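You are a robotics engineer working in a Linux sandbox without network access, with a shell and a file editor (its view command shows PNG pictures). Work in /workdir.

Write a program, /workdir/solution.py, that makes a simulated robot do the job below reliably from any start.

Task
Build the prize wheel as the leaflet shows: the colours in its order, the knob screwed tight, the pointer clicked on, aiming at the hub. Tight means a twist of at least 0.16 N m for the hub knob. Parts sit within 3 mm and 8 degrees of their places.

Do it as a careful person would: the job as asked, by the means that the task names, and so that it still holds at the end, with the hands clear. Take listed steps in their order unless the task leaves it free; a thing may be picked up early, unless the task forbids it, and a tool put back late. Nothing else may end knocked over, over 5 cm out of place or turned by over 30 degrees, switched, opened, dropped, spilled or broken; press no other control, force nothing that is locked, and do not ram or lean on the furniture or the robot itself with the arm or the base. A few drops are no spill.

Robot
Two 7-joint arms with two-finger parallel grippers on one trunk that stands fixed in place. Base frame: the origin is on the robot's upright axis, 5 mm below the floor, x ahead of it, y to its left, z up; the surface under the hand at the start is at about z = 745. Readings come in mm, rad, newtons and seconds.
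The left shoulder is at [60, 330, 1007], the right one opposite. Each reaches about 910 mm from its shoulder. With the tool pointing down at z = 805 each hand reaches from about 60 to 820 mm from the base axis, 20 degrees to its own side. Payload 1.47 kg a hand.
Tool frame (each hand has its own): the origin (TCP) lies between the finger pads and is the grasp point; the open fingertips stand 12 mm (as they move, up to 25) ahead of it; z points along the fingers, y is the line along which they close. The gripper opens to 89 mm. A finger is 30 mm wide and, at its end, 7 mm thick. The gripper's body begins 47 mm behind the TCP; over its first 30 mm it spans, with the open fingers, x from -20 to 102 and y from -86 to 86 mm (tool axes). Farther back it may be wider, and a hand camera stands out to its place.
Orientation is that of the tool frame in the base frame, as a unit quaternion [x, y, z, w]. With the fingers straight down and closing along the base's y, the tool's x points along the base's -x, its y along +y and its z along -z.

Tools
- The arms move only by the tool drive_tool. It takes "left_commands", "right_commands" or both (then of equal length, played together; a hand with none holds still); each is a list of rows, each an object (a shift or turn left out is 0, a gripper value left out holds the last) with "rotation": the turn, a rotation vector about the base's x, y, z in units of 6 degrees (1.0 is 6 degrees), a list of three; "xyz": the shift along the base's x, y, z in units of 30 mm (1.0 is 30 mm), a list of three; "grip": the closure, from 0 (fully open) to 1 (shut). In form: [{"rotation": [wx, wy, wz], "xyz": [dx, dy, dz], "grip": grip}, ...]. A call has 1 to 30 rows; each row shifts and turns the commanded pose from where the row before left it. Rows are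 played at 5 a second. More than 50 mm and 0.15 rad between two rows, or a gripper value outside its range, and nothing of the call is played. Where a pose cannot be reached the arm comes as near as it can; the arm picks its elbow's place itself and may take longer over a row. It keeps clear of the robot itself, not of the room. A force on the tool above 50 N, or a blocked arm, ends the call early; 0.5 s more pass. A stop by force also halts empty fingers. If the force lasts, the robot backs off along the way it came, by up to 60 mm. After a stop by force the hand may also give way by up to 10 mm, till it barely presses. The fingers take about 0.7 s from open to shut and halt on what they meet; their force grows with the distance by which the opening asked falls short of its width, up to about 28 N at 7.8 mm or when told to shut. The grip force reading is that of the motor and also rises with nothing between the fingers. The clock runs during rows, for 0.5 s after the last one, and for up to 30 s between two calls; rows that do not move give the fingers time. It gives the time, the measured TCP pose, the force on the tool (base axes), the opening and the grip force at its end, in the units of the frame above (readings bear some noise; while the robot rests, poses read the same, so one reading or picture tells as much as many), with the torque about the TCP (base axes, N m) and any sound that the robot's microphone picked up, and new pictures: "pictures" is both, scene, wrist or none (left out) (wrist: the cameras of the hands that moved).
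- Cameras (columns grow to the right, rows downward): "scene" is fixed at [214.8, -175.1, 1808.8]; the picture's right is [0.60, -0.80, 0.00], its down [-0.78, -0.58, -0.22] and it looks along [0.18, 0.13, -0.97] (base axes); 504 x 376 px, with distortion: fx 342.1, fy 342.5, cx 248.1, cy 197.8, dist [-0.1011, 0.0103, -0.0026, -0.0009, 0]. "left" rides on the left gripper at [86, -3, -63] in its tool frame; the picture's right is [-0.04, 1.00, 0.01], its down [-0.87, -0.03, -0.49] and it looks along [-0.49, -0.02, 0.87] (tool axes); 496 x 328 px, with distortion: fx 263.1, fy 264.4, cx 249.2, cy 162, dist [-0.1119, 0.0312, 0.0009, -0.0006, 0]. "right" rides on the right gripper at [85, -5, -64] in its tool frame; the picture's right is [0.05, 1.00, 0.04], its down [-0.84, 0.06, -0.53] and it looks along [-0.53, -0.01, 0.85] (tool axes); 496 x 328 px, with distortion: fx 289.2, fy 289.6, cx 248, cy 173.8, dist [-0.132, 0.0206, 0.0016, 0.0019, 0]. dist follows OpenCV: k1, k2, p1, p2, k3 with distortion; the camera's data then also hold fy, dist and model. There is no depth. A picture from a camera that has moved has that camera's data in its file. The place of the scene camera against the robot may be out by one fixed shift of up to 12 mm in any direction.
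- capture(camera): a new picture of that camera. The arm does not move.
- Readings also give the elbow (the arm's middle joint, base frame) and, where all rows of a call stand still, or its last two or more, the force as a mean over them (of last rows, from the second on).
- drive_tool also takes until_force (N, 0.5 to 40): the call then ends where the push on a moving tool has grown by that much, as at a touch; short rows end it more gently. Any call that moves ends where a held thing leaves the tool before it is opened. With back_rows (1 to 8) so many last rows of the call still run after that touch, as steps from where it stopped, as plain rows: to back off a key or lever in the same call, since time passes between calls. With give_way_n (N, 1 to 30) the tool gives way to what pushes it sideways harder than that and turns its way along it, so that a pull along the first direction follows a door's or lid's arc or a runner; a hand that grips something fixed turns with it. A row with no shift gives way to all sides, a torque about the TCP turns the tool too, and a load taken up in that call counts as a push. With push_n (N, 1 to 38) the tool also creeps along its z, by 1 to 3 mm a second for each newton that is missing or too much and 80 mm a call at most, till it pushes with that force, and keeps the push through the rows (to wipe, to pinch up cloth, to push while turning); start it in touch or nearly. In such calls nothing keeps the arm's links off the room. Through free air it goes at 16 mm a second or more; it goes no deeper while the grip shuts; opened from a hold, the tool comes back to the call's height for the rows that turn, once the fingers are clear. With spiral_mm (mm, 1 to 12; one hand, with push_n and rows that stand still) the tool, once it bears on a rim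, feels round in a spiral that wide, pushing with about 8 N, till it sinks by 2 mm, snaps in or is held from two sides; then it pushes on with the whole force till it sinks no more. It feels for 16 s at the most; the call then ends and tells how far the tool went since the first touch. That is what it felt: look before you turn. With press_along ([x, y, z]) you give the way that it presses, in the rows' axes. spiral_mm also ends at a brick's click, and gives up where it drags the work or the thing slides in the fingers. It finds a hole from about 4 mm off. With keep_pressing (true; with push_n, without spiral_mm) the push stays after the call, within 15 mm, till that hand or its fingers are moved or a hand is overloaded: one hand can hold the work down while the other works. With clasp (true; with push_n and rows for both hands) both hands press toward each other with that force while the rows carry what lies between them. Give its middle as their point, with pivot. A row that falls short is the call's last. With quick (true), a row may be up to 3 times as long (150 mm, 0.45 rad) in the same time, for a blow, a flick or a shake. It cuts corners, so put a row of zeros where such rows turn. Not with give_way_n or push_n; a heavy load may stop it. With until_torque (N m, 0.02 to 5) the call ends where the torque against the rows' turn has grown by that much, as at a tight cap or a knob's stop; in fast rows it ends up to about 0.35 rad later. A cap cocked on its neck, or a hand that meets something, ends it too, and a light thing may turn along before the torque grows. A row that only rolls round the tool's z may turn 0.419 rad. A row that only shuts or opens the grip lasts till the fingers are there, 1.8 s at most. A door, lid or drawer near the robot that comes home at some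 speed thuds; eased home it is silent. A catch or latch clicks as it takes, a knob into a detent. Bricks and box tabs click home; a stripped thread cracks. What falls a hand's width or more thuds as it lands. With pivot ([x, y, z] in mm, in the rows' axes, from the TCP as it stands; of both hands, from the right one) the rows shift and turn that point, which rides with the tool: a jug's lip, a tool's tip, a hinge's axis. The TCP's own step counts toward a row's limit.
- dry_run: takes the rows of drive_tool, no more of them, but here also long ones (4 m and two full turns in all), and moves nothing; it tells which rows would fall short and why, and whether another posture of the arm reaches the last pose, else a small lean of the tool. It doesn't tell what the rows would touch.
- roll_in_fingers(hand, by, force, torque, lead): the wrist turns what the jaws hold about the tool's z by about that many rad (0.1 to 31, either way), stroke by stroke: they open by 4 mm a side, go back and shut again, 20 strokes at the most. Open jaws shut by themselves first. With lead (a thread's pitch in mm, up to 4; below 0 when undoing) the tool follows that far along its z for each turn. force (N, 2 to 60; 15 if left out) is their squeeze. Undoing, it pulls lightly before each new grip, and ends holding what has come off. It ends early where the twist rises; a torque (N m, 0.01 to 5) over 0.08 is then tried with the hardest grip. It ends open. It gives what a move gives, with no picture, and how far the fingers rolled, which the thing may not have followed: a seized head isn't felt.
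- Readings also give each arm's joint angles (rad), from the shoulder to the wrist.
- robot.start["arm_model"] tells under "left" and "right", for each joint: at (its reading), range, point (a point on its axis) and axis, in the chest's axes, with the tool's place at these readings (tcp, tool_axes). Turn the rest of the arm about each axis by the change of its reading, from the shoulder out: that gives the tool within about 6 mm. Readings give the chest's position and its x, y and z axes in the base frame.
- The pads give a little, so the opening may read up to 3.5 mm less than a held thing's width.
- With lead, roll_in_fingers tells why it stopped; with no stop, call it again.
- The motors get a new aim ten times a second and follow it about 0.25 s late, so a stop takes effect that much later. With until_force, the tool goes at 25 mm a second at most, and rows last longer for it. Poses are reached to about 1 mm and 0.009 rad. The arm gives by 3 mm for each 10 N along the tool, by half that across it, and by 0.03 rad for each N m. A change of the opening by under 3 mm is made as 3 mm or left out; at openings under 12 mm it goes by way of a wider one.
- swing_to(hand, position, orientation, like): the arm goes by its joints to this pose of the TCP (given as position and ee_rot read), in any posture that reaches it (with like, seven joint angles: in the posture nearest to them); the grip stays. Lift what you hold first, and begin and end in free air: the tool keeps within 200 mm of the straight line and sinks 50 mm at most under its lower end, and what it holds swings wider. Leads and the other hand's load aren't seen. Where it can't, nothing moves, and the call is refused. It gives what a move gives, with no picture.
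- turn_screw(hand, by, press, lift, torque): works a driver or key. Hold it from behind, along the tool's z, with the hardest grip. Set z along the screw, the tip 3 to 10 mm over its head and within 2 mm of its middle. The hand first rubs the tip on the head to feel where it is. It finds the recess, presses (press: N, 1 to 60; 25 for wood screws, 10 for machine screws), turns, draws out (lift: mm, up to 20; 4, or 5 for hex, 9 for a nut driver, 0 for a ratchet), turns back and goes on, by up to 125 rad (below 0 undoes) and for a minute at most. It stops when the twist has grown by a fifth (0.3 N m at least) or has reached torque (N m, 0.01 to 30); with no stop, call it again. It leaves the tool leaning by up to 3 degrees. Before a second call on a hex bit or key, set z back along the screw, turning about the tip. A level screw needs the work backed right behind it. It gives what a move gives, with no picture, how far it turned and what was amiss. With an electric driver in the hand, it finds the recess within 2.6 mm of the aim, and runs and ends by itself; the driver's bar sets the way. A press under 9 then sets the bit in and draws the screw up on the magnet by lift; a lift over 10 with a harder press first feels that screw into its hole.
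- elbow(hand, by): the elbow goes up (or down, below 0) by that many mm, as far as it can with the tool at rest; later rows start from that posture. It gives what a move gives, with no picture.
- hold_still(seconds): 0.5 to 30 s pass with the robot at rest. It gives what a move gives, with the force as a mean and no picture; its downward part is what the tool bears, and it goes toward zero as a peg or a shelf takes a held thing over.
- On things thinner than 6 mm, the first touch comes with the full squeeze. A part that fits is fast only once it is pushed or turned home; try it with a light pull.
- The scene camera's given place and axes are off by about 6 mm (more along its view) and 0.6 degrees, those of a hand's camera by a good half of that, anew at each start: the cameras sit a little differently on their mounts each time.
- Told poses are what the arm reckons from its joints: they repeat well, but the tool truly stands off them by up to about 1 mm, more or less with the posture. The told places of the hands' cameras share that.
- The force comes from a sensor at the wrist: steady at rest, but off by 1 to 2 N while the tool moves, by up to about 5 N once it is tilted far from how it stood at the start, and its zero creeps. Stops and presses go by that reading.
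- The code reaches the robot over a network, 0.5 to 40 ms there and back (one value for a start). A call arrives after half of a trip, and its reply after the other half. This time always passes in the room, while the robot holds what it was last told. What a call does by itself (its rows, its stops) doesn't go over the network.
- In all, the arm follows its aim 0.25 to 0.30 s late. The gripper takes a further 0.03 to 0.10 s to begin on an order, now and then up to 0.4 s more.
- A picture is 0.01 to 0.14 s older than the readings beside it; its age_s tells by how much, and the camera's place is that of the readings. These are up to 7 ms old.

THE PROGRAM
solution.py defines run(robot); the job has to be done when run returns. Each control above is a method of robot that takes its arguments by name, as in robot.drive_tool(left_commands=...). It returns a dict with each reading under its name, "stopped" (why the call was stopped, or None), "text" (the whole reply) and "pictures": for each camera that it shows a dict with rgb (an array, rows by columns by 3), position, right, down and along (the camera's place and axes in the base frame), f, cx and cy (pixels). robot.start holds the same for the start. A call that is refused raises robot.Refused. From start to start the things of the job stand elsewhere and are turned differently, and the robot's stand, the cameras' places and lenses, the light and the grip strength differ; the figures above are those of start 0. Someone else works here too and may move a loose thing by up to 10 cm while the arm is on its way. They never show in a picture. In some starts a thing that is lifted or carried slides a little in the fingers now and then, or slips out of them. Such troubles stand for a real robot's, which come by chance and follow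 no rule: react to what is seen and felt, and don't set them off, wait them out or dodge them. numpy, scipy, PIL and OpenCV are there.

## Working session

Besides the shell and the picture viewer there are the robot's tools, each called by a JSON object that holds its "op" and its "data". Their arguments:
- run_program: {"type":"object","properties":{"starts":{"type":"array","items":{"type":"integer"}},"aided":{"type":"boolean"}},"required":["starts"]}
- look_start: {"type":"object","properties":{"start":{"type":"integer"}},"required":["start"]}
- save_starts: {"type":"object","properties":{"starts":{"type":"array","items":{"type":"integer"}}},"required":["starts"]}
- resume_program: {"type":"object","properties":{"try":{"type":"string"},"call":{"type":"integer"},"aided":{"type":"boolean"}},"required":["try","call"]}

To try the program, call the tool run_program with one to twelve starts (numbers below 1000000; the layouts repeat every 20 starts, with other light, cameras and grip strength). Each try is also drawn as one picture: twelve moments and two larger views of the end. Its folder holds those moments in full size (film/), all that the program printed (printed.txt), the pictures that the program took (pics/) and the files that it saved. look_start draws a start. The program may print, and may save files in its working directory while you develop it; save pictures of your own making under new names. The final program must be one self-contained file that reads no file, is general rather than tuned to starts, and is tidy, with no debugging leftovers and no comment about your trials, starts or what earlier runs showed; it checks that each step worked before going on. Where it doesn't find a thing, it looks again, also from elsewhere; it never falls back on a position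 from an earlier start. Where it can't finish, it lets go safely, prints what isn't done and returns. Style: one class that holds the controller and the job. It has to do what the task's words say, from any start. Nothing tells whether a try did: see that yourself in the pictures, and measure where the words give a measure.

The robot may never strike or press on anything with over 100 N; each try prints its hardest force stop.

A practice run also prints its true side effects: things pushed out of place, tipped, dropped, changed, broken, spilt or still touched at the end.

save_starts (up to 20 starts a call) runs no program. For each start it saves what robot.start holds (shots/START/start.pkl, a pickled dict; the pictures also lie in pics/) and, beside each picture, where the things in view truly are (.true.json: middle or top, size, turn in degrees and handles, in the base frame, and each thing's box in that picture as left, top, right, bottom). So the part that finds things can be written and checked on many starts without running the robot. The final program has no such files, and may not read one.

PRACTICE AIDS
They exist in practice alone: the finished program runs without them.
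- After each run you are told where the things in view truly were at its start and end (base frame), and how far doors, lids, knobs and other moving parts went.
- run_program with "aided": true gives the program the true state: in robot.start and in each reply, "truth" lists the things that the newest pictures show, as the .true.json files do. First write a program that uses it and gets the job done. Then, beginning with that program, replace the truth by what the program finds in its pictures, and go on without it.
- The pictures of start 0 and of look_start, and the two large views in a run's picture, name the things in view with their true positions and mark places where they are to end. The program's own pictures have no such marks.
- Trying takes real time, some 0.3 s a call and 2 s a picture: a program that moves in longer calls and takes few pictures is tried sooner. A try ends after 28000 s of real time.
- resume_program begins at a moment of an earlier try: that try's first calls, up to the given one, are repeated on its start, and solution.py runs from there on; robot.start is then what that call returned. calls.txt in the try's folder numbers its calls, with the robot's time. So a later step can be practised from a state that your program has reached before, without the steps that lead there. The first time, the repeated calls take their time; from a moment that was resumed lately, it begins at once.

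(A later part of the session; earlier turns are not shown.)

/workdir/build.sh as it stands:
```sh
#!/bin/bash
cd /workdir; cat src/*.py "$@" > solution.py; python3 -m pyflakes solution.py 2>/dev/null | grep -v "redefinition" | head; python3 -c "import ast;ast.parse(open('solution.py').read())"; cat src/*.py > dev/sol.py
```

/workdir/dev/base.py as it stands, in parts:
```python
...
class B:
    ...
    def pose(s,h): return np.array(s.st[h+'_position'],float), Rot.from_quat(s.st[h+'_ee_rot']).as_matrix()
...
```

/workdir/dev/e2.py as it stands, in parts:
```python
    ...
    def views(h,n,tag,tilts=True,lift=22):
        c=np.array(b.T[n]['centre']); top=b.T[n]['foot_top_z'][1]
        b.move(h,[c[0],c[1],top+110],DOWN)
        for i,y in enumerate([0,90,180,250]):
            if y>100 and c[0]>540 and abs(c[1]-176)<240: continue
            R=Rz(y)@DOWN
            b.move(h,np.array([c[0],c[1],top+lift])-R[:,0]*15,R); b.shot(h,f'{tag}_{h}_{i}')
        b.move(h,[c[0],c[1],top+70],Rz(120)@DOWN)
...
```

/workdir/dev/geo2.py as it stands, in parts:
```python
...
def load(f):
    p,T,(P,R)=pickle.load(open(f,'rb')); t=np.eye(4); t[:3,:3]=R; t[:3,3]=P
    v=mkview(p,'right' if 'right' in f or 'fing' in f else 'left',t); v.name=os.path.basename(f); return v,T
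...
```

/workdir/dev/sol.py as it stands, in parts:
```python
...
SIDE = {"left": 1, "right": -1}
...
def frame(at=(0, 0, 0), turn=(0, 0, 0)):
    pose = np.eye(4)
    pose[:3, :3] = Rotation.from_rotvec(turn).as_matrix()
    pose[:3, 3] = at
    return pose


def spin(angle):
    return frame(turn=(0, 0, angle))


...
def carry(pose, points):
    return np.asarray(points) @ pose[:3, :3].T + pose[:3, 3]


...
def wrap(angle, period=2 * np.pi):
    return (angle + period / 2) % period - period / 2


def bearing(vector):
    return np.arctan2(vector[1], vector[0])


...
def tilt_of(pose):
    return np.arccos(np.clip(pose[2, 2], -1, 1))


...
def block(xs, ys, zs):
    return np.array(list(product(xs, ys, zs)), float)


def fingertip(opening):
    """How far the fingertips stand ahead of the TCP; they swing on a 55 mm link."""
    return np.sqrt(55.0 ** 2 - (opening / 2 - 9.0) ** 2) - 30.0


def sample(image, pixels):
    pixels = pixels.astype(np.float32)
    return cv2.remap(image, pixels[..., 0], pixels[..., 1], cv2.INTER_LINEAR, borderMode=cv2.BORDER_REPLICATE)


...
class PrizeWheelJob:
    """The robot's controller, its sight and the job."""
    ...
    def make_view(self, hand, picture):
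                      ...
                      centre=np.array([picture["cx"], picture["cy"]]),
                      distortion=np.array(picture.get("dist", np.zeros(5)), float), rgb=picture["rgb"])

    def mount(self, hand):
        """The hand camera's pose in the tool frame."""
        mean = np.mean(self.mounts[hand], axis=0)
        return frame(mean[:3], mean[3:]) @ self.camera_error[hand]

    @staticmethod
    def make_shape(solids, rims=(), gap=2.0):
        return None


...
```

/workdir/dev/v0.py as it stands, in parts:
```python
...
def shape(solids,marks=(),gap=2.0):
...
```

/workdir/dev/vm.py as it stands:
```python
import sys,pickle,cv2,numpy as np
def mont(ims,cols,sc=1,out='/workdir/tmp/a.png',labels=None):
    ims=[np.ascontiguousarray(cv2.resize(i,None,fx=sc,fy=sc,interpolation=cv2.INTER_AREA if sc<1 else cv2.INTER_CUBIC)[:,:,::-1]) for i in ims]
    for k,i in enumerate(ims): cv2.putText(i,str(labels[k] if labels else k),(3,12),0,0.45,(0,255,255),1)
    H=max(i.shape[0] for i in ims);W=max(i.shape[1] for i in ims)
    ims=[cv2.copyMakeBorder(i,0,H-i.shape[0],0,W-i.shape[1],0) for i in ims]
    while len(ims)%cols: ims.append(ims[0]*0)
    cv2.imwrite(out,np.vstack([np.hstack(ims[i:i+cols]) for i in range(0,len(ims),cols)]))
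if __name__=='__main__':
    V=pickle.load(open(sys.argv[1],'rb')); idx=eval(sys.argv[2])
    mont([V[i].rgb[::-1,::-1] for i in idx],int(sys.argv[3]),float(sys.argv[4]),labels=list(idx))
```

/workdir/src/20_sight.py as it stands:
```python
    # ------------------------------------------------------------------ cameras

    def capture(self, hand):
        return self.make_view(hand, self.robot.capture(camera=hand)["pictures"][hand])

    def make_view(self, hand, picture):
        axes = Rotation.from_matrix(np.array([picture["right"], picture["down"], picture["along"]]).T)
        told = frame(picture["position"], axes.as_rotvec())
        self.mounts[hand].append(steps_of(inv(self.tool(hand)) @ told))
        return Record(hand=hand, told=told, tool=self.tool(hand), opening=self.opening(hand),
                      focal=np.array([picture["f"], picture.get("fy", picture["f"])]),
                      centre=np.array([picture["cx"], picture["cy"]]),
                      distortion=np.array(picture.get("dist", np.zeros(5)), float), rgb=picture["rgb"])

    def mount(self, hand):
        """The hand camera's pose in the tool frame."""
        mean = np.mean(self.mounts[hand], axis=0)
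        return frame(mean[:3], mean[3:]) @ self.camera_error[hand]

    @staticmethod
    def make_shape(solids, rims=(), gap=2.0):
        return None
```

```bash
cd /workdir; for d in runs/010*; do grep -H . $d/log.txt | cut -c10-330; done
```

```text
start20/log.txt:left [ 7.4420e+02 -7.4430e+01  8.8688e+02  5.0000e-02 -3.5000e-01  0.0000e+00
start20/log.txt:  1.4000e-01] room [-15.79   0.74] [0.667, 1.272, -0.449, 0.375, 0.215, 1.265, -2.402] ['left hand out of reach, approached as far as the arm can: row 15 (row 15: the arm is stretched; short by 20.0 mm and 0.052 rad)']
start24/log.txt:right [ 5.5130e+02  1.5280e+02  8.9823e+02 -1.5000e-01  1.5000e-01  0.0000e+00
start24/log.txt:  1.8000e-01] room [-34.19   0.6 ] [0.754, 1.166, -0.024, 0.375, 0.017, 1.798, -2.464] ['right hand out of reach, approached as far as the arm can: row 15 (row 15: the arm is stretched; short by 39.0 mm and 0.122 rad)']
start27/log.txt:left [ 7.6387e+02 -3.3200e+01  8.9303e+02  2.0000e-02 -3.5000e-01  0.0000e+00
start27/log.txt:  7.0000e-02] room [-7.52  0.6 ] [0.564, 1.26, -0.201, 0.368, -0.003, 1.23, -2.524] ['left hand out of reach, approached as far as the arm can: row 14 (row 14: the arm is stretched; short by 8.0 mm and 0.017 rad)']
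start28/log.txt:left [ 6.8517e+02 -2.4049e+02  8.9889e+02  1.0000e-02 -3.5000e-01  0.0000e+00
start28/log.txt:  2.0000e-02] room [-73.15   0.82] [0.7, 1.211, 0.29, 0.391, -0.501, 1.349, -2.089] ['left hand out of reach, approached as far as the arm can: row 16 (row 16: the arm is stretched; short by 45.0 mm and 0.105 rad)']
start31/log.txt:right [ 5.8389e+02  9.4030e+01  8.8728e+02 -1.3000e-01  1.6000e-01  0.0000e+00
start31/log.txt:  6.0000e-02] room [-17.53   0.62] [0.686, 1.19, -0.103, 0.372, 0.089, 1.784, -2.492] ['right hand out of reach, approached as far as the arm can: row 14 (row 14: the arm is stretched; short by 20.0 mm and 0.07 rad)']
```

{"op": "run_program", "data": {"starts": [33,34,35,36,37,38,39,42], "aided": true}}

```text
start 33: the program ran to its end; ended at 141 s after 82 calls; force stops 0; side effects: none; picture: runs/011_start33/film.png
truly, at the start (base frame, mm): wheel stand middle [526.0, 9.0, 786.0], turned -106.0 degrees; bearing ring middle [671.0, 345.0, 754.0], turned -79.0 degrees; wheel disc middle [469.0, 300.0, 764.0], turned -160.0 degrees; purple prize wedge middle [602.0, -183.0, 762.0], turned 138.0 degrees; yellow prize wedge middle [298.0, -250.0, 758.0], turned 176.0 degrees; blue prize wedge middle [318.0, -80.0, 757.0], turned -143.0 degrees; orange prize wedge middle [635.0, -321.0, 757.0], turned 1.0 degrees; green prize wedge middle [484.0, -174.0, 762.0], turned -82.0 degrees; red prize wedge middle [449.0, -272.0, 762.0], turned -85.0 degrees; hub knob middle [735.0, 277.0, 749.0], turned 21.0 degrees; wheel pointer middle [663.0, 190.0, 757.0], turned 60.0 degrees; wheel parts board middle [511.0, 33.0, 743.0], turned -99.0 degrees
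truly, at the end (base frame, mm): wheel stand middle [526.0, 9.0, 786.0], turned -106.0 degrees; bearing ring middle [671.0, 345.0, 754.0], turned -79.0 degrees; wheel disc middle [469.0, 300.0, 764.0], turned -160.0 degrees; blue prize wedge middle [318.0, -80.0, 757.0], turned -143.0 degrees; hub knob middle [735.0, 277.0, 749.0], turned 21.0 degrees; wheel pointer middle [663.0, 190.0, 757.0], turned 60.0 degrees

start 34: the program ran to its end; ended at 138 s after 82 calls; force stops 0; side effects: none; picture: runs/011_start34/film.png
truly, at the start (base frame, mm): wheel stand middle [488.0, -32.0, 786.0], turned -90.0 degrees; bearing ring middle [612.0, 214.0, 755.0], turned -35.0 degrees; wheel disc middle [381.0, 227.0, 765.0], turned 52.0 degrees; purple prize wedge middle [459.0, -336.0, 762.0], turned -179.0 degrees; red prize wedge middle [485.0, -205.0, 762.0], turned -114.0 degrees; yellow prize wedge middle [337.0, -426.0, 753.0], turned -27.0 degrees; orange prize wedge middle [631.0, -347.0, 760.0], turned 8.0 degrees; green prize wedge middle [581.0, -171.0, 762.0], turned 118.0 degrees; blue prize wedge middle [293.0, -256.0, 757.0], turned -25.0 degrees; hub knob middle [568.0, 251.0, 760.0], turned -49.0 degrees; wheel pointer middle [583.0, 115.0, 758.0], turned 149.0 degrees; wheel parts board middle [476.0, -37.0, 744.0], turned -91.0 degrees; wheel leaflet middle [778.0, -31.0, 867.0], turned -87.0 degrees
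truly, at the end (base frame, mm): wheel stand middle [488.0, -32.0, 786.0], turned -90.0 degrees; bearing ring middle [612.0, 214.0, 755.0], turned -35.0 degrees; wheel disc middle [381.0, 227.0, 765.0], turned 52.0 degrees; purple prize wedge middle [459.0, -336.0, 762.0], turned -179.0 degrees; red prize wedge middle [485.0, -205.0, 762.0], turned -114.0 degrees; yellow prize wedge middle [337.0, -426.0, 753.0], turned -27.0 degrees; orange prize wedge middle [631.0, -347.0, 760.0], turned 8.0 degrees; blue prize wedge middle [293.0, -256.0, 757.0], turned -25.0 degrees; hub knob middle [568.0, 251.0, 760.0], turned -49.0 degrees; wheel pointer middle [583.0, 115.0, 758.0], turned 149.0 degrees; green staff t-shirt middle [743.0, 534.0, 780.0], its own corners (two of the hem, then the upper outer ends) [[807.0, 426.0, 741.0], [624.0, 551.0, 741.0], [630.0, 534.0, 758.0], [796.0, 536.0, 740.0]], the middle of its top edge [671.0, 591.0, 751.0], 14% lying open

start 35: the program ran to its end; ended at 143 s after 83 calls; force stops 0; side effects: none; picture: runs/011_start35/film.png
truly, at the start (base frame, mm): wheel stand middle [478.0, 166.0, 789.0], turned -76.0 degrees; bearing ring middle [447.0, 557.0, 748.0], turned -137.0 degrees; wheel disc middle [337.0, 326.0, 768.0], turned -113.0 degrees; red prize wedge middle [612.0, -38.0, 765.0], turned -69.0 degrees; yellow prize wedge middle [463.0, -36.0, 765.0], turned -2.0 degrees; purple prize wedge middle [412.0, -164.0, 765.0], turned 150.0 degrees; orange prize wedge middle [655.0, -120.0, 765.0], turned -116.0 degrees; green prize wedge middle [551.0, -203.0, 762.0], turned 45.0 degrees; blue prize wedge middle [366.0, -5.0, 765.0], turned 28.0 degrees; hub knob middle [586.0, 455.0,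 753.0], turned -7.0 degrees; wheel pointer middle [539.0, 281.0, 761.0], turned 30.0 degrees; wheel parts board middle [471.0, 159.0, 747.0], turned -78.0 degrees; wheel leaflet middle [753.0, 183.0, 866.0], turned -80.0 degrees
truly, at the end (base frame, mm): wheel stand middle [478.0, 166.0, 789.0], turned -76.0 degrees; bearing ring middle [447.0, 557.0, 748.0], turned -137.0 degrees; wheel disc middle [337.0, 326.0, 768.0], turned -113.0 degrees; red prize wedge middle [612.0, -38.0, 765.0], turned -69.0 degrees; yellow prize wedge middle [463.0, -36.0, 765.0], turned -2.0 degrees; purple prize wedge middle [412.0, -164.0, 765.0], turned 150.0 degrees; orange prize wedge middle [655.0, -120.0, 765.0], turned -116.0 degrees; green prize wedge middle [551.0, -203.0, 762.0], turned 45.0 degrees; blue prize wedge middle [366.0, -5.0, 765.0], turned 28.0 degrees; hub knob middle [586.0, 455.0, 753.0], turned -7.0 degrees; wheel pointer middle [539.0, 281.0, 761.0], turned 30.0 degrees; wheel parts board middle [471.0, 159.0, 747.0], turned -78.0 degrees

start 36: the program ran to its end; ended at 140 s after 82 calls; force stops 0; side effects: none; picture: runs/011_start36/film.png
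truly, at the start (base frame, mm): wheel stand middle [573.0, 52.0, 789.0], turned -62.0 degrees; bearing ring middle [619.0, 463.0, 746.0], turned -111.0 degrees; wheel disc middle [404.0, 336.0, 767.0], turned -4.0 degrees; red prize wedge middle [574.0, -121.0, 764.0], turned -108.0 degrees; purple prize wedge middle [676.0, -96.0, 764.0], turned -64.0 degrees; blue prize wedge middle [753.0, -243.0, 764.0], turned 111.0 degrees; orange prize wedge middle [591.0, -234.0, 764.0], turned 7.0 degrees; green prize wedge middle [487.0, -285.0, 764.0], turned -52.0 degrees; yellow prize wedge middle [471.0, -155.0, 764.0], turned -156.0 degrees; hub knob middle [692.0, 394.0, 751.0], turned -155.0 degrees; wheel pointer middle [647.0, 205.0, 759.0], turned 165.0 degrees; wheel parts board middle [568.0, 55.0, 744.0], turned -80.0 degrees
truly, at the end (base frame, mm): wheel stand middle [573.0, 52.0, 789.0], turned -62.0 degrees; bearing ring middle [683.0, 483.0, 746.0], turned -111.0 degrees; wheel disc middle [404.0, 336.0, 767.0], turned -4.0 degrees; red prize wedge middle [574.0, -121.0, 764.0], turned -108.0 degrees; purple prize wedge middle [676.0, -96.0, 764.0], turned -64.0 degrees; blue prize wedge middle [753.0, -243.0, 764.0], turned 111.0 degrees; orange prize wedge middle [591.0, -234.0, 764.0], turned 7.0 degrees; green prize wedge middle [487.0, -285.0, 764.0], turned -52.0 degrees; yellow prize wedge middle [471.0, -155.0, 764.0], turned -156.0 degrees; hub knob middle [692.0, 394.0, 751.0], turned -155.0 degrees; wheel pointer middle [647.0, 205.0, 759.0], turned 165.0 degrees

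start 37: the program ran to its end; ended at 141 s after 82 calls; force stops 0; side effects: none; picture: runs/011_start37/film.png
truly, at the start (base frame, mm): wheel stand middle [403.0, 7.0, 783.0], turned -66.0 degrees; bearing ring middle [524.0, 212.0, 754.0], turned 126.0 degrees; wheel disc middle [340.0, 268.0, 763.0], turned -51.0 degrees; red prize wedge middle [669.0, -238.0, 751.0], turned 176.0 degrees; purple prize wedge middle [458.0, -173.0, 761.0], turned -94.0 degrees; blue prize wedge middle [363.0, -219.0, 761.0], turned -81.0 degrees; orange prize wedge middle [624.0, -364.0, 751.0], turned 119.0 degrees; green prize wedge middle [507.0, -331.0, 761.0], turned 55.0 degrees; yellow prize wedge middle [326.0, -305.0, 761.0], turned -152.0 degrees; hub knob middle [553.0, 345.0, 758.0], turned -154.0 degrees; wheel pointer middle [607.0, 149.0, 744.0], turned 98.0 degrees; wheel parts board middle [447.0, 6.0, 743.0], turned -86.0 degrees; wheel leaflet middle [748.0, 58.0, 867.0], turned -83.0 degrees
truly, at the end (base frame, mm): wheel stand middle [403.0, 7.0, 783.0], turned -66.0 degrees; bearing ring middle [524.0, 212.0, 754.0], turned 126.0 degrees; wheel disc middle [340.0, 268.0, 763.0], turned -51.0 degrees; red prize wedge middle [669.0, -238.0, 751.0], turned 176.0 degrees; purple prize wedge middle [458.0, -173.0, 761.0], turned -94.0 degrees; blue prize wedge middle [363.0, -219.0, 761.0], turned -81.0 degrees; orange prize wedge middle [624.0, -364.0, 751.0], turned 119.0 degrees; green prize wedge middle [507.0, -331.0, 761.0], turned 55.0 degrees; yellow prize wedge middle [326.0, -305.0, 761.0], turned -152.0 degrees; hub knob middle [553.0, 345.0, 758.0], turned -154.0 degrees; wheel pointer middle [607.0, 149.0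, 744.0], turned 98.0 degrees; green staff t-shirt middle [659.0, 608.0, 779.0], its own corners (two of the hem, then the upper outer ends) [[733.0, 506.0, 740.0], [539.0, 614.0, 740.0], [546.0, 597.0, 757.0], [712.0, 614.0, 739.0]], the middle of its top edge [582.0, 657.0, 749.0], 14% lying open

start 38: the program ran to its end; ended at 137 s after 82 calls; force stops 0; side effects: none; picture: runs/011_start38/film.png
truly, at the start (base frame, mm): wheel stand middle [502.0, 93.0, 786.0], turned -98.0 degrees; bearing ring middle [583.0, 416.0, 753.0], turned 9.0 degrees; wheel disc middle [394.0, 311.0, 766.0], turned -139.0 degrees; purple prize wedge middle [353.0, -227.0, 763.0], turned 6.0 degrees; red prize wedge middle [650.0, -223.0, 754.0], turned 179.0 degrees; blue prize wedge middle [460.0, -323.0, 754.0], turned 3.0 degrees; orange prize wedge middle [502.0, -83.0, 763.0], turned 168.0 degrees; green prize wedge middle [288.0, -102.0, 759.0], turned 94.0 degrees; yellow prize wedge middle [535.0, -201.0, 763.0], turned -139.0 degrees; hub knob middle [648.0, 311.0, 751.0], turned 54.0 degrees; wheel pointer middle [573.0, 222.0, 759.0], turned -179.0 degrees; wheel parts board middle [461.0, 72.0, 745.0], turned -91.0 degrees; wheel leaflet middle [756.0, 62.0, 871.0], turned -93.0 degrees
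truly, at the end (base frame, mm): wheel stand middle [502.0, 93.0, 786.0], turned -98.0 degrees; bearing ring middle [583.0, 416.0, 753.0], turned 9.0 degrees; wheel disc middle [394.0, 311.0, 766.0], turned -139.0 degrees; purple prize wedge middle [353.0, -227.0, 763.0], turned 6.0 degrees; red prize wedge middle [650.0, -223.0, 754.0], turned 179.0 degrees; blue prize wedge middle [460.0, -323.0, 754.0], turned 3.0 degrees; yellow prize wedge middle [535.0, -201.0, 763.0], turned -139.0 degrees; hub knob middle [648.0, 311.0, 751.0], turned 54.0 degrees; wheel pointer middle [573.0, 222.0, 759.0], turned -179.0 degrees

start 39: the program ran to its end; ended at 139 s after 82 calls; force stops 0; side effects: none; picture: runs/011_start39/film.png
truly, at the start (base frame, mm): wheel stand middle [587.0, 35.0, 780.0], turned -105.0 degrees; bearing ring middle [710.0, 344.0, 747.0], turned 114.0 degrees; wheel disc middle [496.0, 251.0, 758.0], turned 27.0 degrees; blue prize wedge middle [490.0, -284.0, 755.0], turned 153.0 degrees; purple prize wedge middle [534.0, -184.0, 755.0], turned -122.0 degrees; yellow prize wedge middle [413.0, -327.0, 755.0], turned -81.0 degrees; orange prize wedge middle [637.0, -294.0, 755.0], turned 123.0 degrees; green prize wedge middle [421.0, -226.0, 755.0], turned -15.0 degrees; red prize wedge middle [721.0, -275.0, 746.0], turned 61.0 degrees; hub knob middle [763.0, 229.0, 743.0], turned -160.0 degrees; wheel pointer middle [689.0, 170.0, 750.0], turned -39.0 degrees; wheel parts board middle [551.0, 9.0, 736.0], turned -95.0 degrees; wheel leaflet middle [828.0, -17.0, 858.0], turned -95.0 degrees
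truly, at the end (base frame, mm): wheel stand middle [587.0, 35.0, 780.0], turned -105.0 degrees; bearing ring middle [710.0, 344.0, 747.0], turned 114.0 degrees; wheel disc middle [496.0, 251.0, 758.0], turned 27.0 degrees; blue prize wedge middle [490.0, -284.0, 755.0], turned 153.0 degrees; purple prize wedge middle [534.0, -184.0, 755.0], turned -122.0 degrees; yellow prize wedge middle [413.0, -327.0, 755.0], turned -81.0 degrees; orange prize wedge middle [637.0, -294.0, 755.0], turned 123.0 degrees; green prize wedge middle [421.0, -226.0, 755.0], turned -15.0 degrees; red prize wedge middle [721.0, -275.0, 746.0], turned 61.0 degrees; hub knob middle [763.0, 229.0, 743.0], turned -160.0 degrees; wheel pointer middle [689.0, 170.0, 750.0], turned -39.0 degrees

start 42: the program ran to its end; ended at 141 s after 82 calls; force stops 0; side effects: none; picture: runs/011_start42/film.png
truly, at the start (base frame, mm): wheel stand middle [524.0, -6.0, 797.0], turned -84.0 degrees; bearing ring middle [756.0, 190.0, 754.0], turned -177.0 degrees; wheel disc middle [495.0, 277.0, 774.0], turned 135.0 degrees; purple prize wedge middle [326.0, -160.0, 772.0], turned -62.0 degrees; red prize wedge middle [650.0, -392.0, 762.0], turned 81.0 degrees; blue prize wedge middle [506.0, -314.0, 772.0], turned -170.0 degrees; orange prize wedge middle [519.0, -156.0, 772.0], turned -61.0 degrees; green prize wedge middle [400.0, -339.0, 772.0], turned 113.0 degrees; yellow prize wedge middle [297.0, -302.0, 772.0], turned -94.0 degrees; hub knob middle [633.0, 260.0, 769.0], turned 100.0 degrees; wheel pointer middle [709.0, 205.0, 754.0], turned 23.0 degrees; wheel parts board middle [489.0, -19.0, 752.0], turned -99.0 degrees; wheel leaflet middle [765.0,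 -93.0, 876.0], turned -97.0 degrees
truly, at the end (base frame, mm): wheel stand middle [524.0, -6.0, 797.0], turned -84.0 degrees; bearing ring middle [756.0, 190.0, 754.0], turned -177.0 degrees; wheel disc middle [495.0, 277.0, 774.0], turned 135.0 degrees; purple prize wedge middle [326.0, -160.0, 772.0], turned -62.0 degrees; red prize wedge middle [650.0, -392.0, 762.0], turned 81.0 degrees; green prize wedge middle [400.0, -339.0, 772.0], turned 113.0 degrees; yellow prize wedge middle [297.0, -302.0, 772.0], turned -94.0 degrees; hub knob middle [633.0, 260.0, 769.0], turned 100.0 degrees; wheel pointer middle [709.0, 205.0, 754.0], turned 23.0 degrees
```

```bash
cd /workdir
cat > dev/data.py <<'E'
import sys,glob,pickle,os
sys.path.insert(0,'/workdir/dev')
from sol import *
from vm import mont
np.set_printoptions(precision=2,suppress=True,linewidth=170)
cv2.setNumThreads(1)
exec(open('/workdir/dev/truepose.py').read())
def runs(sel=None):
    for d in sorted(glob.glob('/workdir/runs/01[01]_*')+['/workdir/runs/009_start22'],key=lambda d:int(d.split('start')[1])):
        s=int(d.split('start')[1])
        if sel is None or s in sel: yield s,pickle.load(open(d+'/views.pkl','rb'))
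def job(s):
    r=Record(start=pickle.load(open(f'/workdir/shots/{s%60}/start.pkl','rb')))
    j=PrizeWheelJob(r)
    for h in SIDE: j.make_view(h,r.start['pictures'][h])
    return j
E
cat > dev/truepose.py <<'E'
NAMES={'stand':'wheel stand','disc':'wheel disc','ring':'bearing ring','knob':'hub knob','pointer':'wheel pointer'}
NAMES.update({c:c+' prize wedge' for c in ('red','orange','yellow','green','blue','purple')})
def true_size(T): return (T['wheel disc']['size'][0]/176+T['wheel stand']['size'][1]/191.5)/2
def true_centre(name):
    return {'stand':(0,26.1,36),'disc':(0,0,15.4),'ring':(0,0,5.9),'knob':(0,0,10.7),'pointer':(0,-10.2,8.6)}.get(name,(0,-21,13.1))
def true_pose(T,name):
    t=T[NAMES[name]]
    return frame(t['centre'],(0,0,radians(t['yaw'])))@frame(-np.array(true_centre(name))*true_size(T))
def true_leaflet(T):
    L=T['wheel leaflet']; return frame(L['centre'][:2]+[L['foot_top_z'][0]],(0,0,radians(L['yaw']+90)))@frame((-95*L['size'][0]/396,0,0))
def true_error(T,name,pose):
    t=T[NAMES[name]]; per={'disc':60,'ring':1e-6,'knob':1e-6}.get(name,360)
    return np.r_[carry(pose,np.array(true_centre(name))*true_size(T))-t['centre'],wrap(np.degrees(bearing(pose[:3,0]))-t['yaw'],per),np.degrees(tilt_of(pose))-t['tilt']]
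E
python3 - <<'E'
s=open('src/20_sight.py').read()
s=s[:s.index("    @staticmethod")]+'''    def eye(self, view):
        return view.told @ self.camera_error[view.hand]

    @staticmethod
    def lens(view, points):
        """Pixels of points that are given in the camera's frame."""
        depth = np.maximum(points[..., 2], 1.0)
        x, y = points[..., 0] / depth, points[..., 1] / depth
        k1, k2, p1, p2, k3 = view.distortion
        r = x * x + y * y
        gain = 1 + r * (k1 + r * (k2 + r * k3))
        bent = np.stack([x * gain + 2 * p1 * x * y + p2 * (r + 2 * x * x),
                         y * gain + p1 * (r + 2 * y * y) + 2 * p2 * x * y], -1)
        return np.where((r < 2.4)[..., None], bent * view.focal + view.centre, -99.0)

    def project(self, view, points):
        return self.lens(view, carry(inv(self.eye(view)), points))

    @staticmethod
    def in_frame(view, pixels, border=3):
        return ((pixels > border) & (pixels < np.array(view.rgb.shape[1::-1]) - 1 - border)).all(-1)

    @staticmethod
    def finger_blocks(opening, margin):
        """Each finger's thin end, its thicker root and its links as ranges of the tool's x, y and z."""
        tip, inner = fingertip(opening), opening / 2
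        parts = [(9.0, 7.0, tip - 8, tip), (15.0, 7.0, tip - 22, tip - 6), (15.0, 15.0, tip - 48, tip - 20),
                 (17.0, 36.0, tip - 80, tip - 46)]
        return [((-wide - margin, wide + margin), sorted((side * (inner - margin), side * (inner + thick + margin))),
                 (back - margin, front + margin)) for side in (1, -1) for wide, thick, back, front in parts]

    def open_sight(self, view, margin=2.0):
        """A mask of the pixels that the hand's own fingers leave free."""
        mask = np.ones(view.rgb.shape[:2], np.uint8)
        for ranges in self.finger_blocks(view.opening, margin):
            pixels = self.project(view, carry(view.tool, block(*ranges)))
            pixels = pixels[(pixels != -99).all(1)]
            if len(pixels) > 2:
                cv2.fillConvexPoly(mask, cv2.convexHull(np.round(pixels).astype(np.int32)), 0)
        return mask

    def flatten(self, view, plane, xs, ys):
        """The picture as it falls on a grid in a plane's x and y, and where it is valid."""
        pixels = self.project(view, carry(plane, np.stack([*np.meshgrid(xs, ys), np.zeros((len(ys), len(xs)))], -1)))
        valid = self.in_frame(view, pixels, 1) & (sample(self.open_sight(view, 5.0), pixels) > 0)
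        return sample(view.rgb.astype(np.float32), pixels), valid

'''
open('src/20_sight.py','w').write(s)
E
./build.sh; cat > tmp/col.py <<'E'
from data import *
pts={'stand':(40,0,17),'disc':(0,50,5.5),'ring':(11,0,12),'knob':(0,0,10),'pointer':(0,0,10)}
C={};crops=[];lab=[]
for s,V in runs():
    j=job(s)
    for h in SIDE:
        loc={}
        for v in V:
            if v.hand!=h or v.tag not in('survey','close','calib'): continue
            T=v.truth if v.tag!='survey' else V[9].truth
            m=j.open_sight(v,6)
            def get(P):
                uv=j.project(v,P)
                if j.in_frame(v,uv,6) and m[int(uv[1]),int(uv[0])] and (j.eye(v)[2,3]-P[2])/norm(j.eye(v)[:3,3]-P)>.7:
                    return np.median(v.rgb[int(uv[1])-1:int(uv[1])+2,int(uv[0])-1:int(uv[0])+2].reshape(-1,3),0)
            for n in NAMES:
                if NAMES[n] not in T: continue
                c=get(carry(true_pose(T,n),pts.get(n,(22,-3,9))))
                if c is not None: loc.setdefault(n,[]).append(c)
            B=T['wheel parts board']; F=frame(B['centre'],(0,0,radians(B['yaw'])))
            for n,ps in (('board',[(x,y,5) for x in (-250,-150,150,250) for y in (-80,0,80)]),('table',[(400,0,-5),(-400,0,-5),(300,190,-5),(-300,190,-5)])):
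                for p in ps:
                    c=get(carry(F,p))
                    if c is not None: loc.setdefault(n,[]).append(c)
        for n in loc: C.setdefault(n,[]).append((s,h,np.median(loc[n],0),np.median(loc['board'],0),np.median(loc['stand'],0)))
    v=V[9]; F=true_leaflet(v.truth)@frame(turn=(0,radians(-60),0))@spin(-np.pi/2)
    im,_=j.flatten(v,F,np.arange(-150,150),np.arange(180,0,-1)); crops.append(im.astype(np.uint8)); lab.append(s)
mont(crops,7,0.9,labels=lab)
f=lambda c:np.r_[np.log((c[0]+8)/(c[1]+8)),np.log((c[1]+8)/(c[2]+8)),np.log(c.max()+8)]
for n,L in C.items():
    a=np.array([f(c) for s,h,c,b,g in L]); r=np.array([f(c)-(f(b)+f(g))/2 for s,h,c,b,g in L])
    print('%-8s'%n,len(L),a.mean(0),a.std(0),'| rel',r.mean(0),r.std(0),r.min(0),r.max(0))
E
export PYTHONPATH=dev OMP_NUM_THREADS=1; python3 tmp/col.py
```

```text
Traceback (most recent call last):
  File "/workdir/tmp/col.py", line 1, in <module>
    from data import *
  File "/workdir/dev/data.py", line 3, in <module>
    from sol import *
  File "/workdir/dev/sol.py", line 9, in <module>
    import cv2
ModuleNotFoundError: No module named 'cv2'
```

View /workdir/tmp/a.png

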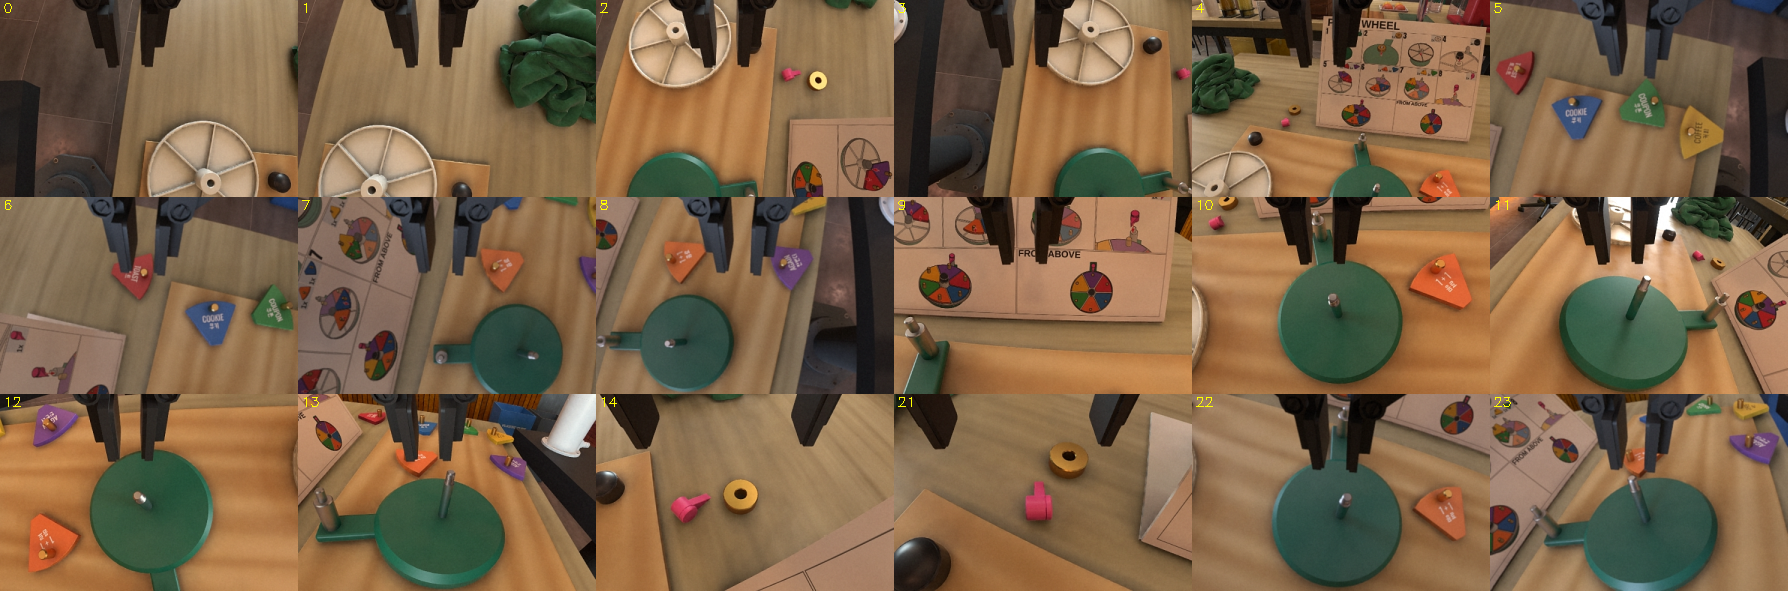

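```bash
cd /workdir; printf '#!/bin/bash\ncd /workdir; PYTHONPATH=/workdir/dev:$PYTHONPATH OMP_NUM_THREADS=1 OPENBLAS_NUM_THREADS=1 exec python3 "$@"\n' > py; chmod +x py; ./py tmp/col.py
```

```text
Traceback (most recent call last):
  File "/workdir/tmp/col.py", line 5, in <module>
    j=job(s)
  File "/workdir/dev/data.py", line 14, in job
    j=PrizeWheelJob(r)
  File "/workdir/dev/sol.py", line 133, in __init__
    self.shapes = {kind: self.make_shape(**build) for kind, build in KIT.items()}
                         ^^^^^^^^^^^^^^^
AttributeError: 'PrizeWheelJob' object has no attribute 'make_shape'
```

```bash
cd /workdir && ls && cat build.sh py && wc -l src/*.py dev/*.py && cat src/00_head.py
```

```text
build.sh
dev
pics
py
runs
shots
solution.py
src
start0
tmp
#!/bin/bash
cd /workdir; cat src/*.py "$@" > solution.py; python3 -m pyflakes solution.py 2>/dev/null | grep -v "redefinition" | head; python3 -c "import ast;ast.parse(open('solution.py').read())"; cat src/*.py > dev/sol.py
#!/bin/bash
cd /workdir; PYTHONPATH=/workdir/dev:$PYTHONPATH OMP_NUM_THREADS=1 OPENBLAS_NUM_THREADS=1 exec python3 "$@"
  140 src/00_head.py
   87 src/10_move.py
   66 src/20_sight.py
    3 src/99_run.py
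   53 dev/base.py
   59 dev/collect.py
   16 dev/data.py
   18 dev/e1.py
   39 dev/e2.py
   24 dev/e3.py
   21 dev/e4.py
   76 dev/geo.py
   86 dev/geo2.py
   16 dev/mont.py
   24 dev/shapes0.py
  296 dev/sol.py
    6 dev/tr.py
   13 dev/truepose.py
   70 dev/v0.py
   11 dev/vm.py
 1124 total
"""Builds the prize wheel in the leaflet's order: ring, disc, knob, six wedges, pointer.

Parts are found in the hand cameras' pictures and located by fitting their edges. Lengths are in
mm, angles in rad, and poses are 4 x 4 matrices in the base frame.
"""
from itertools import product
from types import SimpleNamespace as Record

import cv2
import numpy as np
from numpy import radians
from numpy.linalg import inv, norm
from scipy.optimize import linear_sum_assignment
from scipy.spatial import ConvexHull
from scipy.spatial.transform import Rotation

SIDE = {"left": 1, "right": -1}
UP = np.array([0.0, 0.0, 1.0])
FULL_OPENING = 89.0
WRIST_BACK, WRIST_ASIDE, WRIST_REACH = 247.0, 76.0, 648.0


def frame(at=(0, 0, 0), turn=(0, 0, 0)):
    pose = np.eye(4)
    pose[:3, :3] = Rotation.from_rotvec(turn).as_matrix()
    pose[:3, 3] = at
    return pose


def spin(angle):
    return frame(turn=(0, 0, angle))


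def raised(pose, height):
    return frame(height * UP) @ pose


def carry(pose, points):
    return np.asarray(points) @ pose[:3, :3].T + pose[:3, 3]


def steps_of(pose):
    """The shift and the rotation vector of a pose."""
    return np.r_[pose[:3, 3], Rotation.from_matrix(pose[:3, :3]).as_rotvec()]


def wrap(angle, period=2 * np.pi):
    return (angle + period / 2) % period - period / 2


def bearing(vector):
    return np.arctan2(vector[1], vector[0])


def tipping(axis):
    """The shortest rotation vector that takes the vertical to an axis."""
    hinge = np.cross(UP, axis)
    return hinge / max(norm(hinge), 1e-9) * np.arccos(np.clip(axis[2], -1, 1))


def tilt_of(pose):
    return np.arccos(np.clip(pose[2, 2], -1, 1))


def yaw_of(pose):
    return bearing(Rotation.from_rotvec(-tipping(pose[:3, 2])).apply(pose[:3, 0].copy()))


def lathe(profile, at=(0, 0), sides=32):
    """Corners of a turned solid whose profile is a list of (radius, height)."""
    angles = np.arange(sides) * 2 * np.pi / sides
    return np.array([[at[0] + r * np.cos(a), at[1] + r * np.sin(a), z] for r, z in profile for a in angles])


def prism(outline, low, high):
    return np.array([[x, y, z] for x, y in outline for z in (low, high)], float)


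def block(xs, ys, zs):
    return np.array(list(product(xs, ys, zs)), float)


def fingertip(opening):
    """How far the fingertips stand ahead of the TCP; they swing on a 55 mm link."""
    return np.sqrt(55.0 ** 2 - (opening / 2 - 9.0) ** 2) - 30.0


def sample(image, pixels):
    pixels = pixels.astype(np.float32)
    return cv2.remap(image, pixels[..., 0], pixels[..., 1], cv2.INTER_LINEAR, borderMode=cv2.BORDER_REPLICATE)


FINGERS_DOWN = frame(turn=(0, np.pi, 0))

# The kit at its nominal size. Each part's origin is at its foot, on the axis by which it is gripped.
# The stand's post and a wedge's rim lie along +y, the pointer's tip along -y.
BASE_TOP, SHOULDER_TOP, AXLE_TOP = 17.0, 59.8, 72.0
POST_OUT, POST_TOP, PIN_TOP = 109.6, 43.7, 56.2
RING_HEIGHT, POCKET_FLOOR, HUB_TOP, PEG_OUT = 11.9, 5.5, 30.5, 72.0
THREAD_PITCH = 1.25
WEDGE_OUTLINE = ([(82.4 * np.sin(a), 82.4 * np.cos(a) - 70.9) for a in np.linspace(-0.501, 0.501, 13)]
                 + [(7.9, -53.4), (-7.9, -53.4)])
KIT = {
    "stand": dict(
        solids=[lathe([(70.3, 1.5), (70.3, 11.2), (64.5, BASE_TOP)], sides=96),
                block((-13.1, 13.1), (60, 122.5), (1.5, 10.1)),
                lathe([(4.9, BASE_TOP), (4.9, SHOULDER_TOP)], sides=16),
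                lathe([(4.0, SHOULDER_TOP), (4.0, 71.0), (3.0, 72.2)], sides=16),
                lathe([(7.9, 10.1), (7.9, POST_TOP)], (0, POST_OUT), 24),
                lathe([(3.8, POST_TOP), (3.8, 55.2), (2.8, PIN_TOP)], (0, POST_OUT), 16)], gap=3.0),
    "disc": dict(
        solids=[lathe([(88.5, 0.0), (88.5, POCKET_FLOOR)], sides=96), lathe([(15.6, POCKET_FLOOR), (15.6, HUB_TOP)])]
        + [carry(spin(k * np.pi / 3), block((15, 84), (-1.4, 1.4), (POCKET_FLOOR, 10.4))) for k in range(6)],
        rims=[lathe([(5.4, HUB_TOP)], sides=16), lathe([(88.5, 10.1)], sides=96), lathe([(84.6, 10.1)], sides=96)],
        gap=4.0),
    "ring": dict(solids=[lathe([(16.2, 0.0), (16.2, RING_HEIGHT)])], rims=[lathe([(5.8, RING_HEIGHT)], sides=16)]),
    "knob": dict(solids=[lathe([(14.6, 0.0), (14.6, 14.7), (12.1, 17.9), (8.0, 20.6), (3.0, 22.0)])]),
    "pointer": dict(solids=[lathe([(8.8, 0.0), (8.8, 16.8)]), prism([(-6.5, -6), (6.5, -6), (0, -29.1)], 5.9, 13.5)]),
    "wedge": dict(solids=[prism(WEDGE_OUTLINE, 0.0, 9.0), lathe([(5.7, 9.0), (5.7, 26.0), (4.9, 26.8)], sides=16)]),
}
LEAFLET = Record(lean=radians(30), half_width=208.0, height=265.0, depth=195.0,
                 wheel_aside=95.0, wheel_up=44.0, wheel_radius=27.5)


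class PrizeWheelJob:
    """The robot's controller, its sight and the job."""

    def __init__(self, robot):
        self.robot = robot
        self.now = robot.start
        self.shoulder = {hand: np.add(self.now["chest position"], (60, 330 * side, 0)) for hand, side in SIDE.items()}
        self.aim = {hand: self.tool(hand) for hand in SIDE}
        self.shapes = {kind: self.make_shape(**build) for kind, build in KIT.items()}
        self.camera_error = {hand: np.eye(4) for hand in SIDE}
        self.mounts = {hand: [] for hand in SIDE}
        self.size = 1.04
        self.board = 752.0
        self.leaflet = None
        self.poses = {}
```

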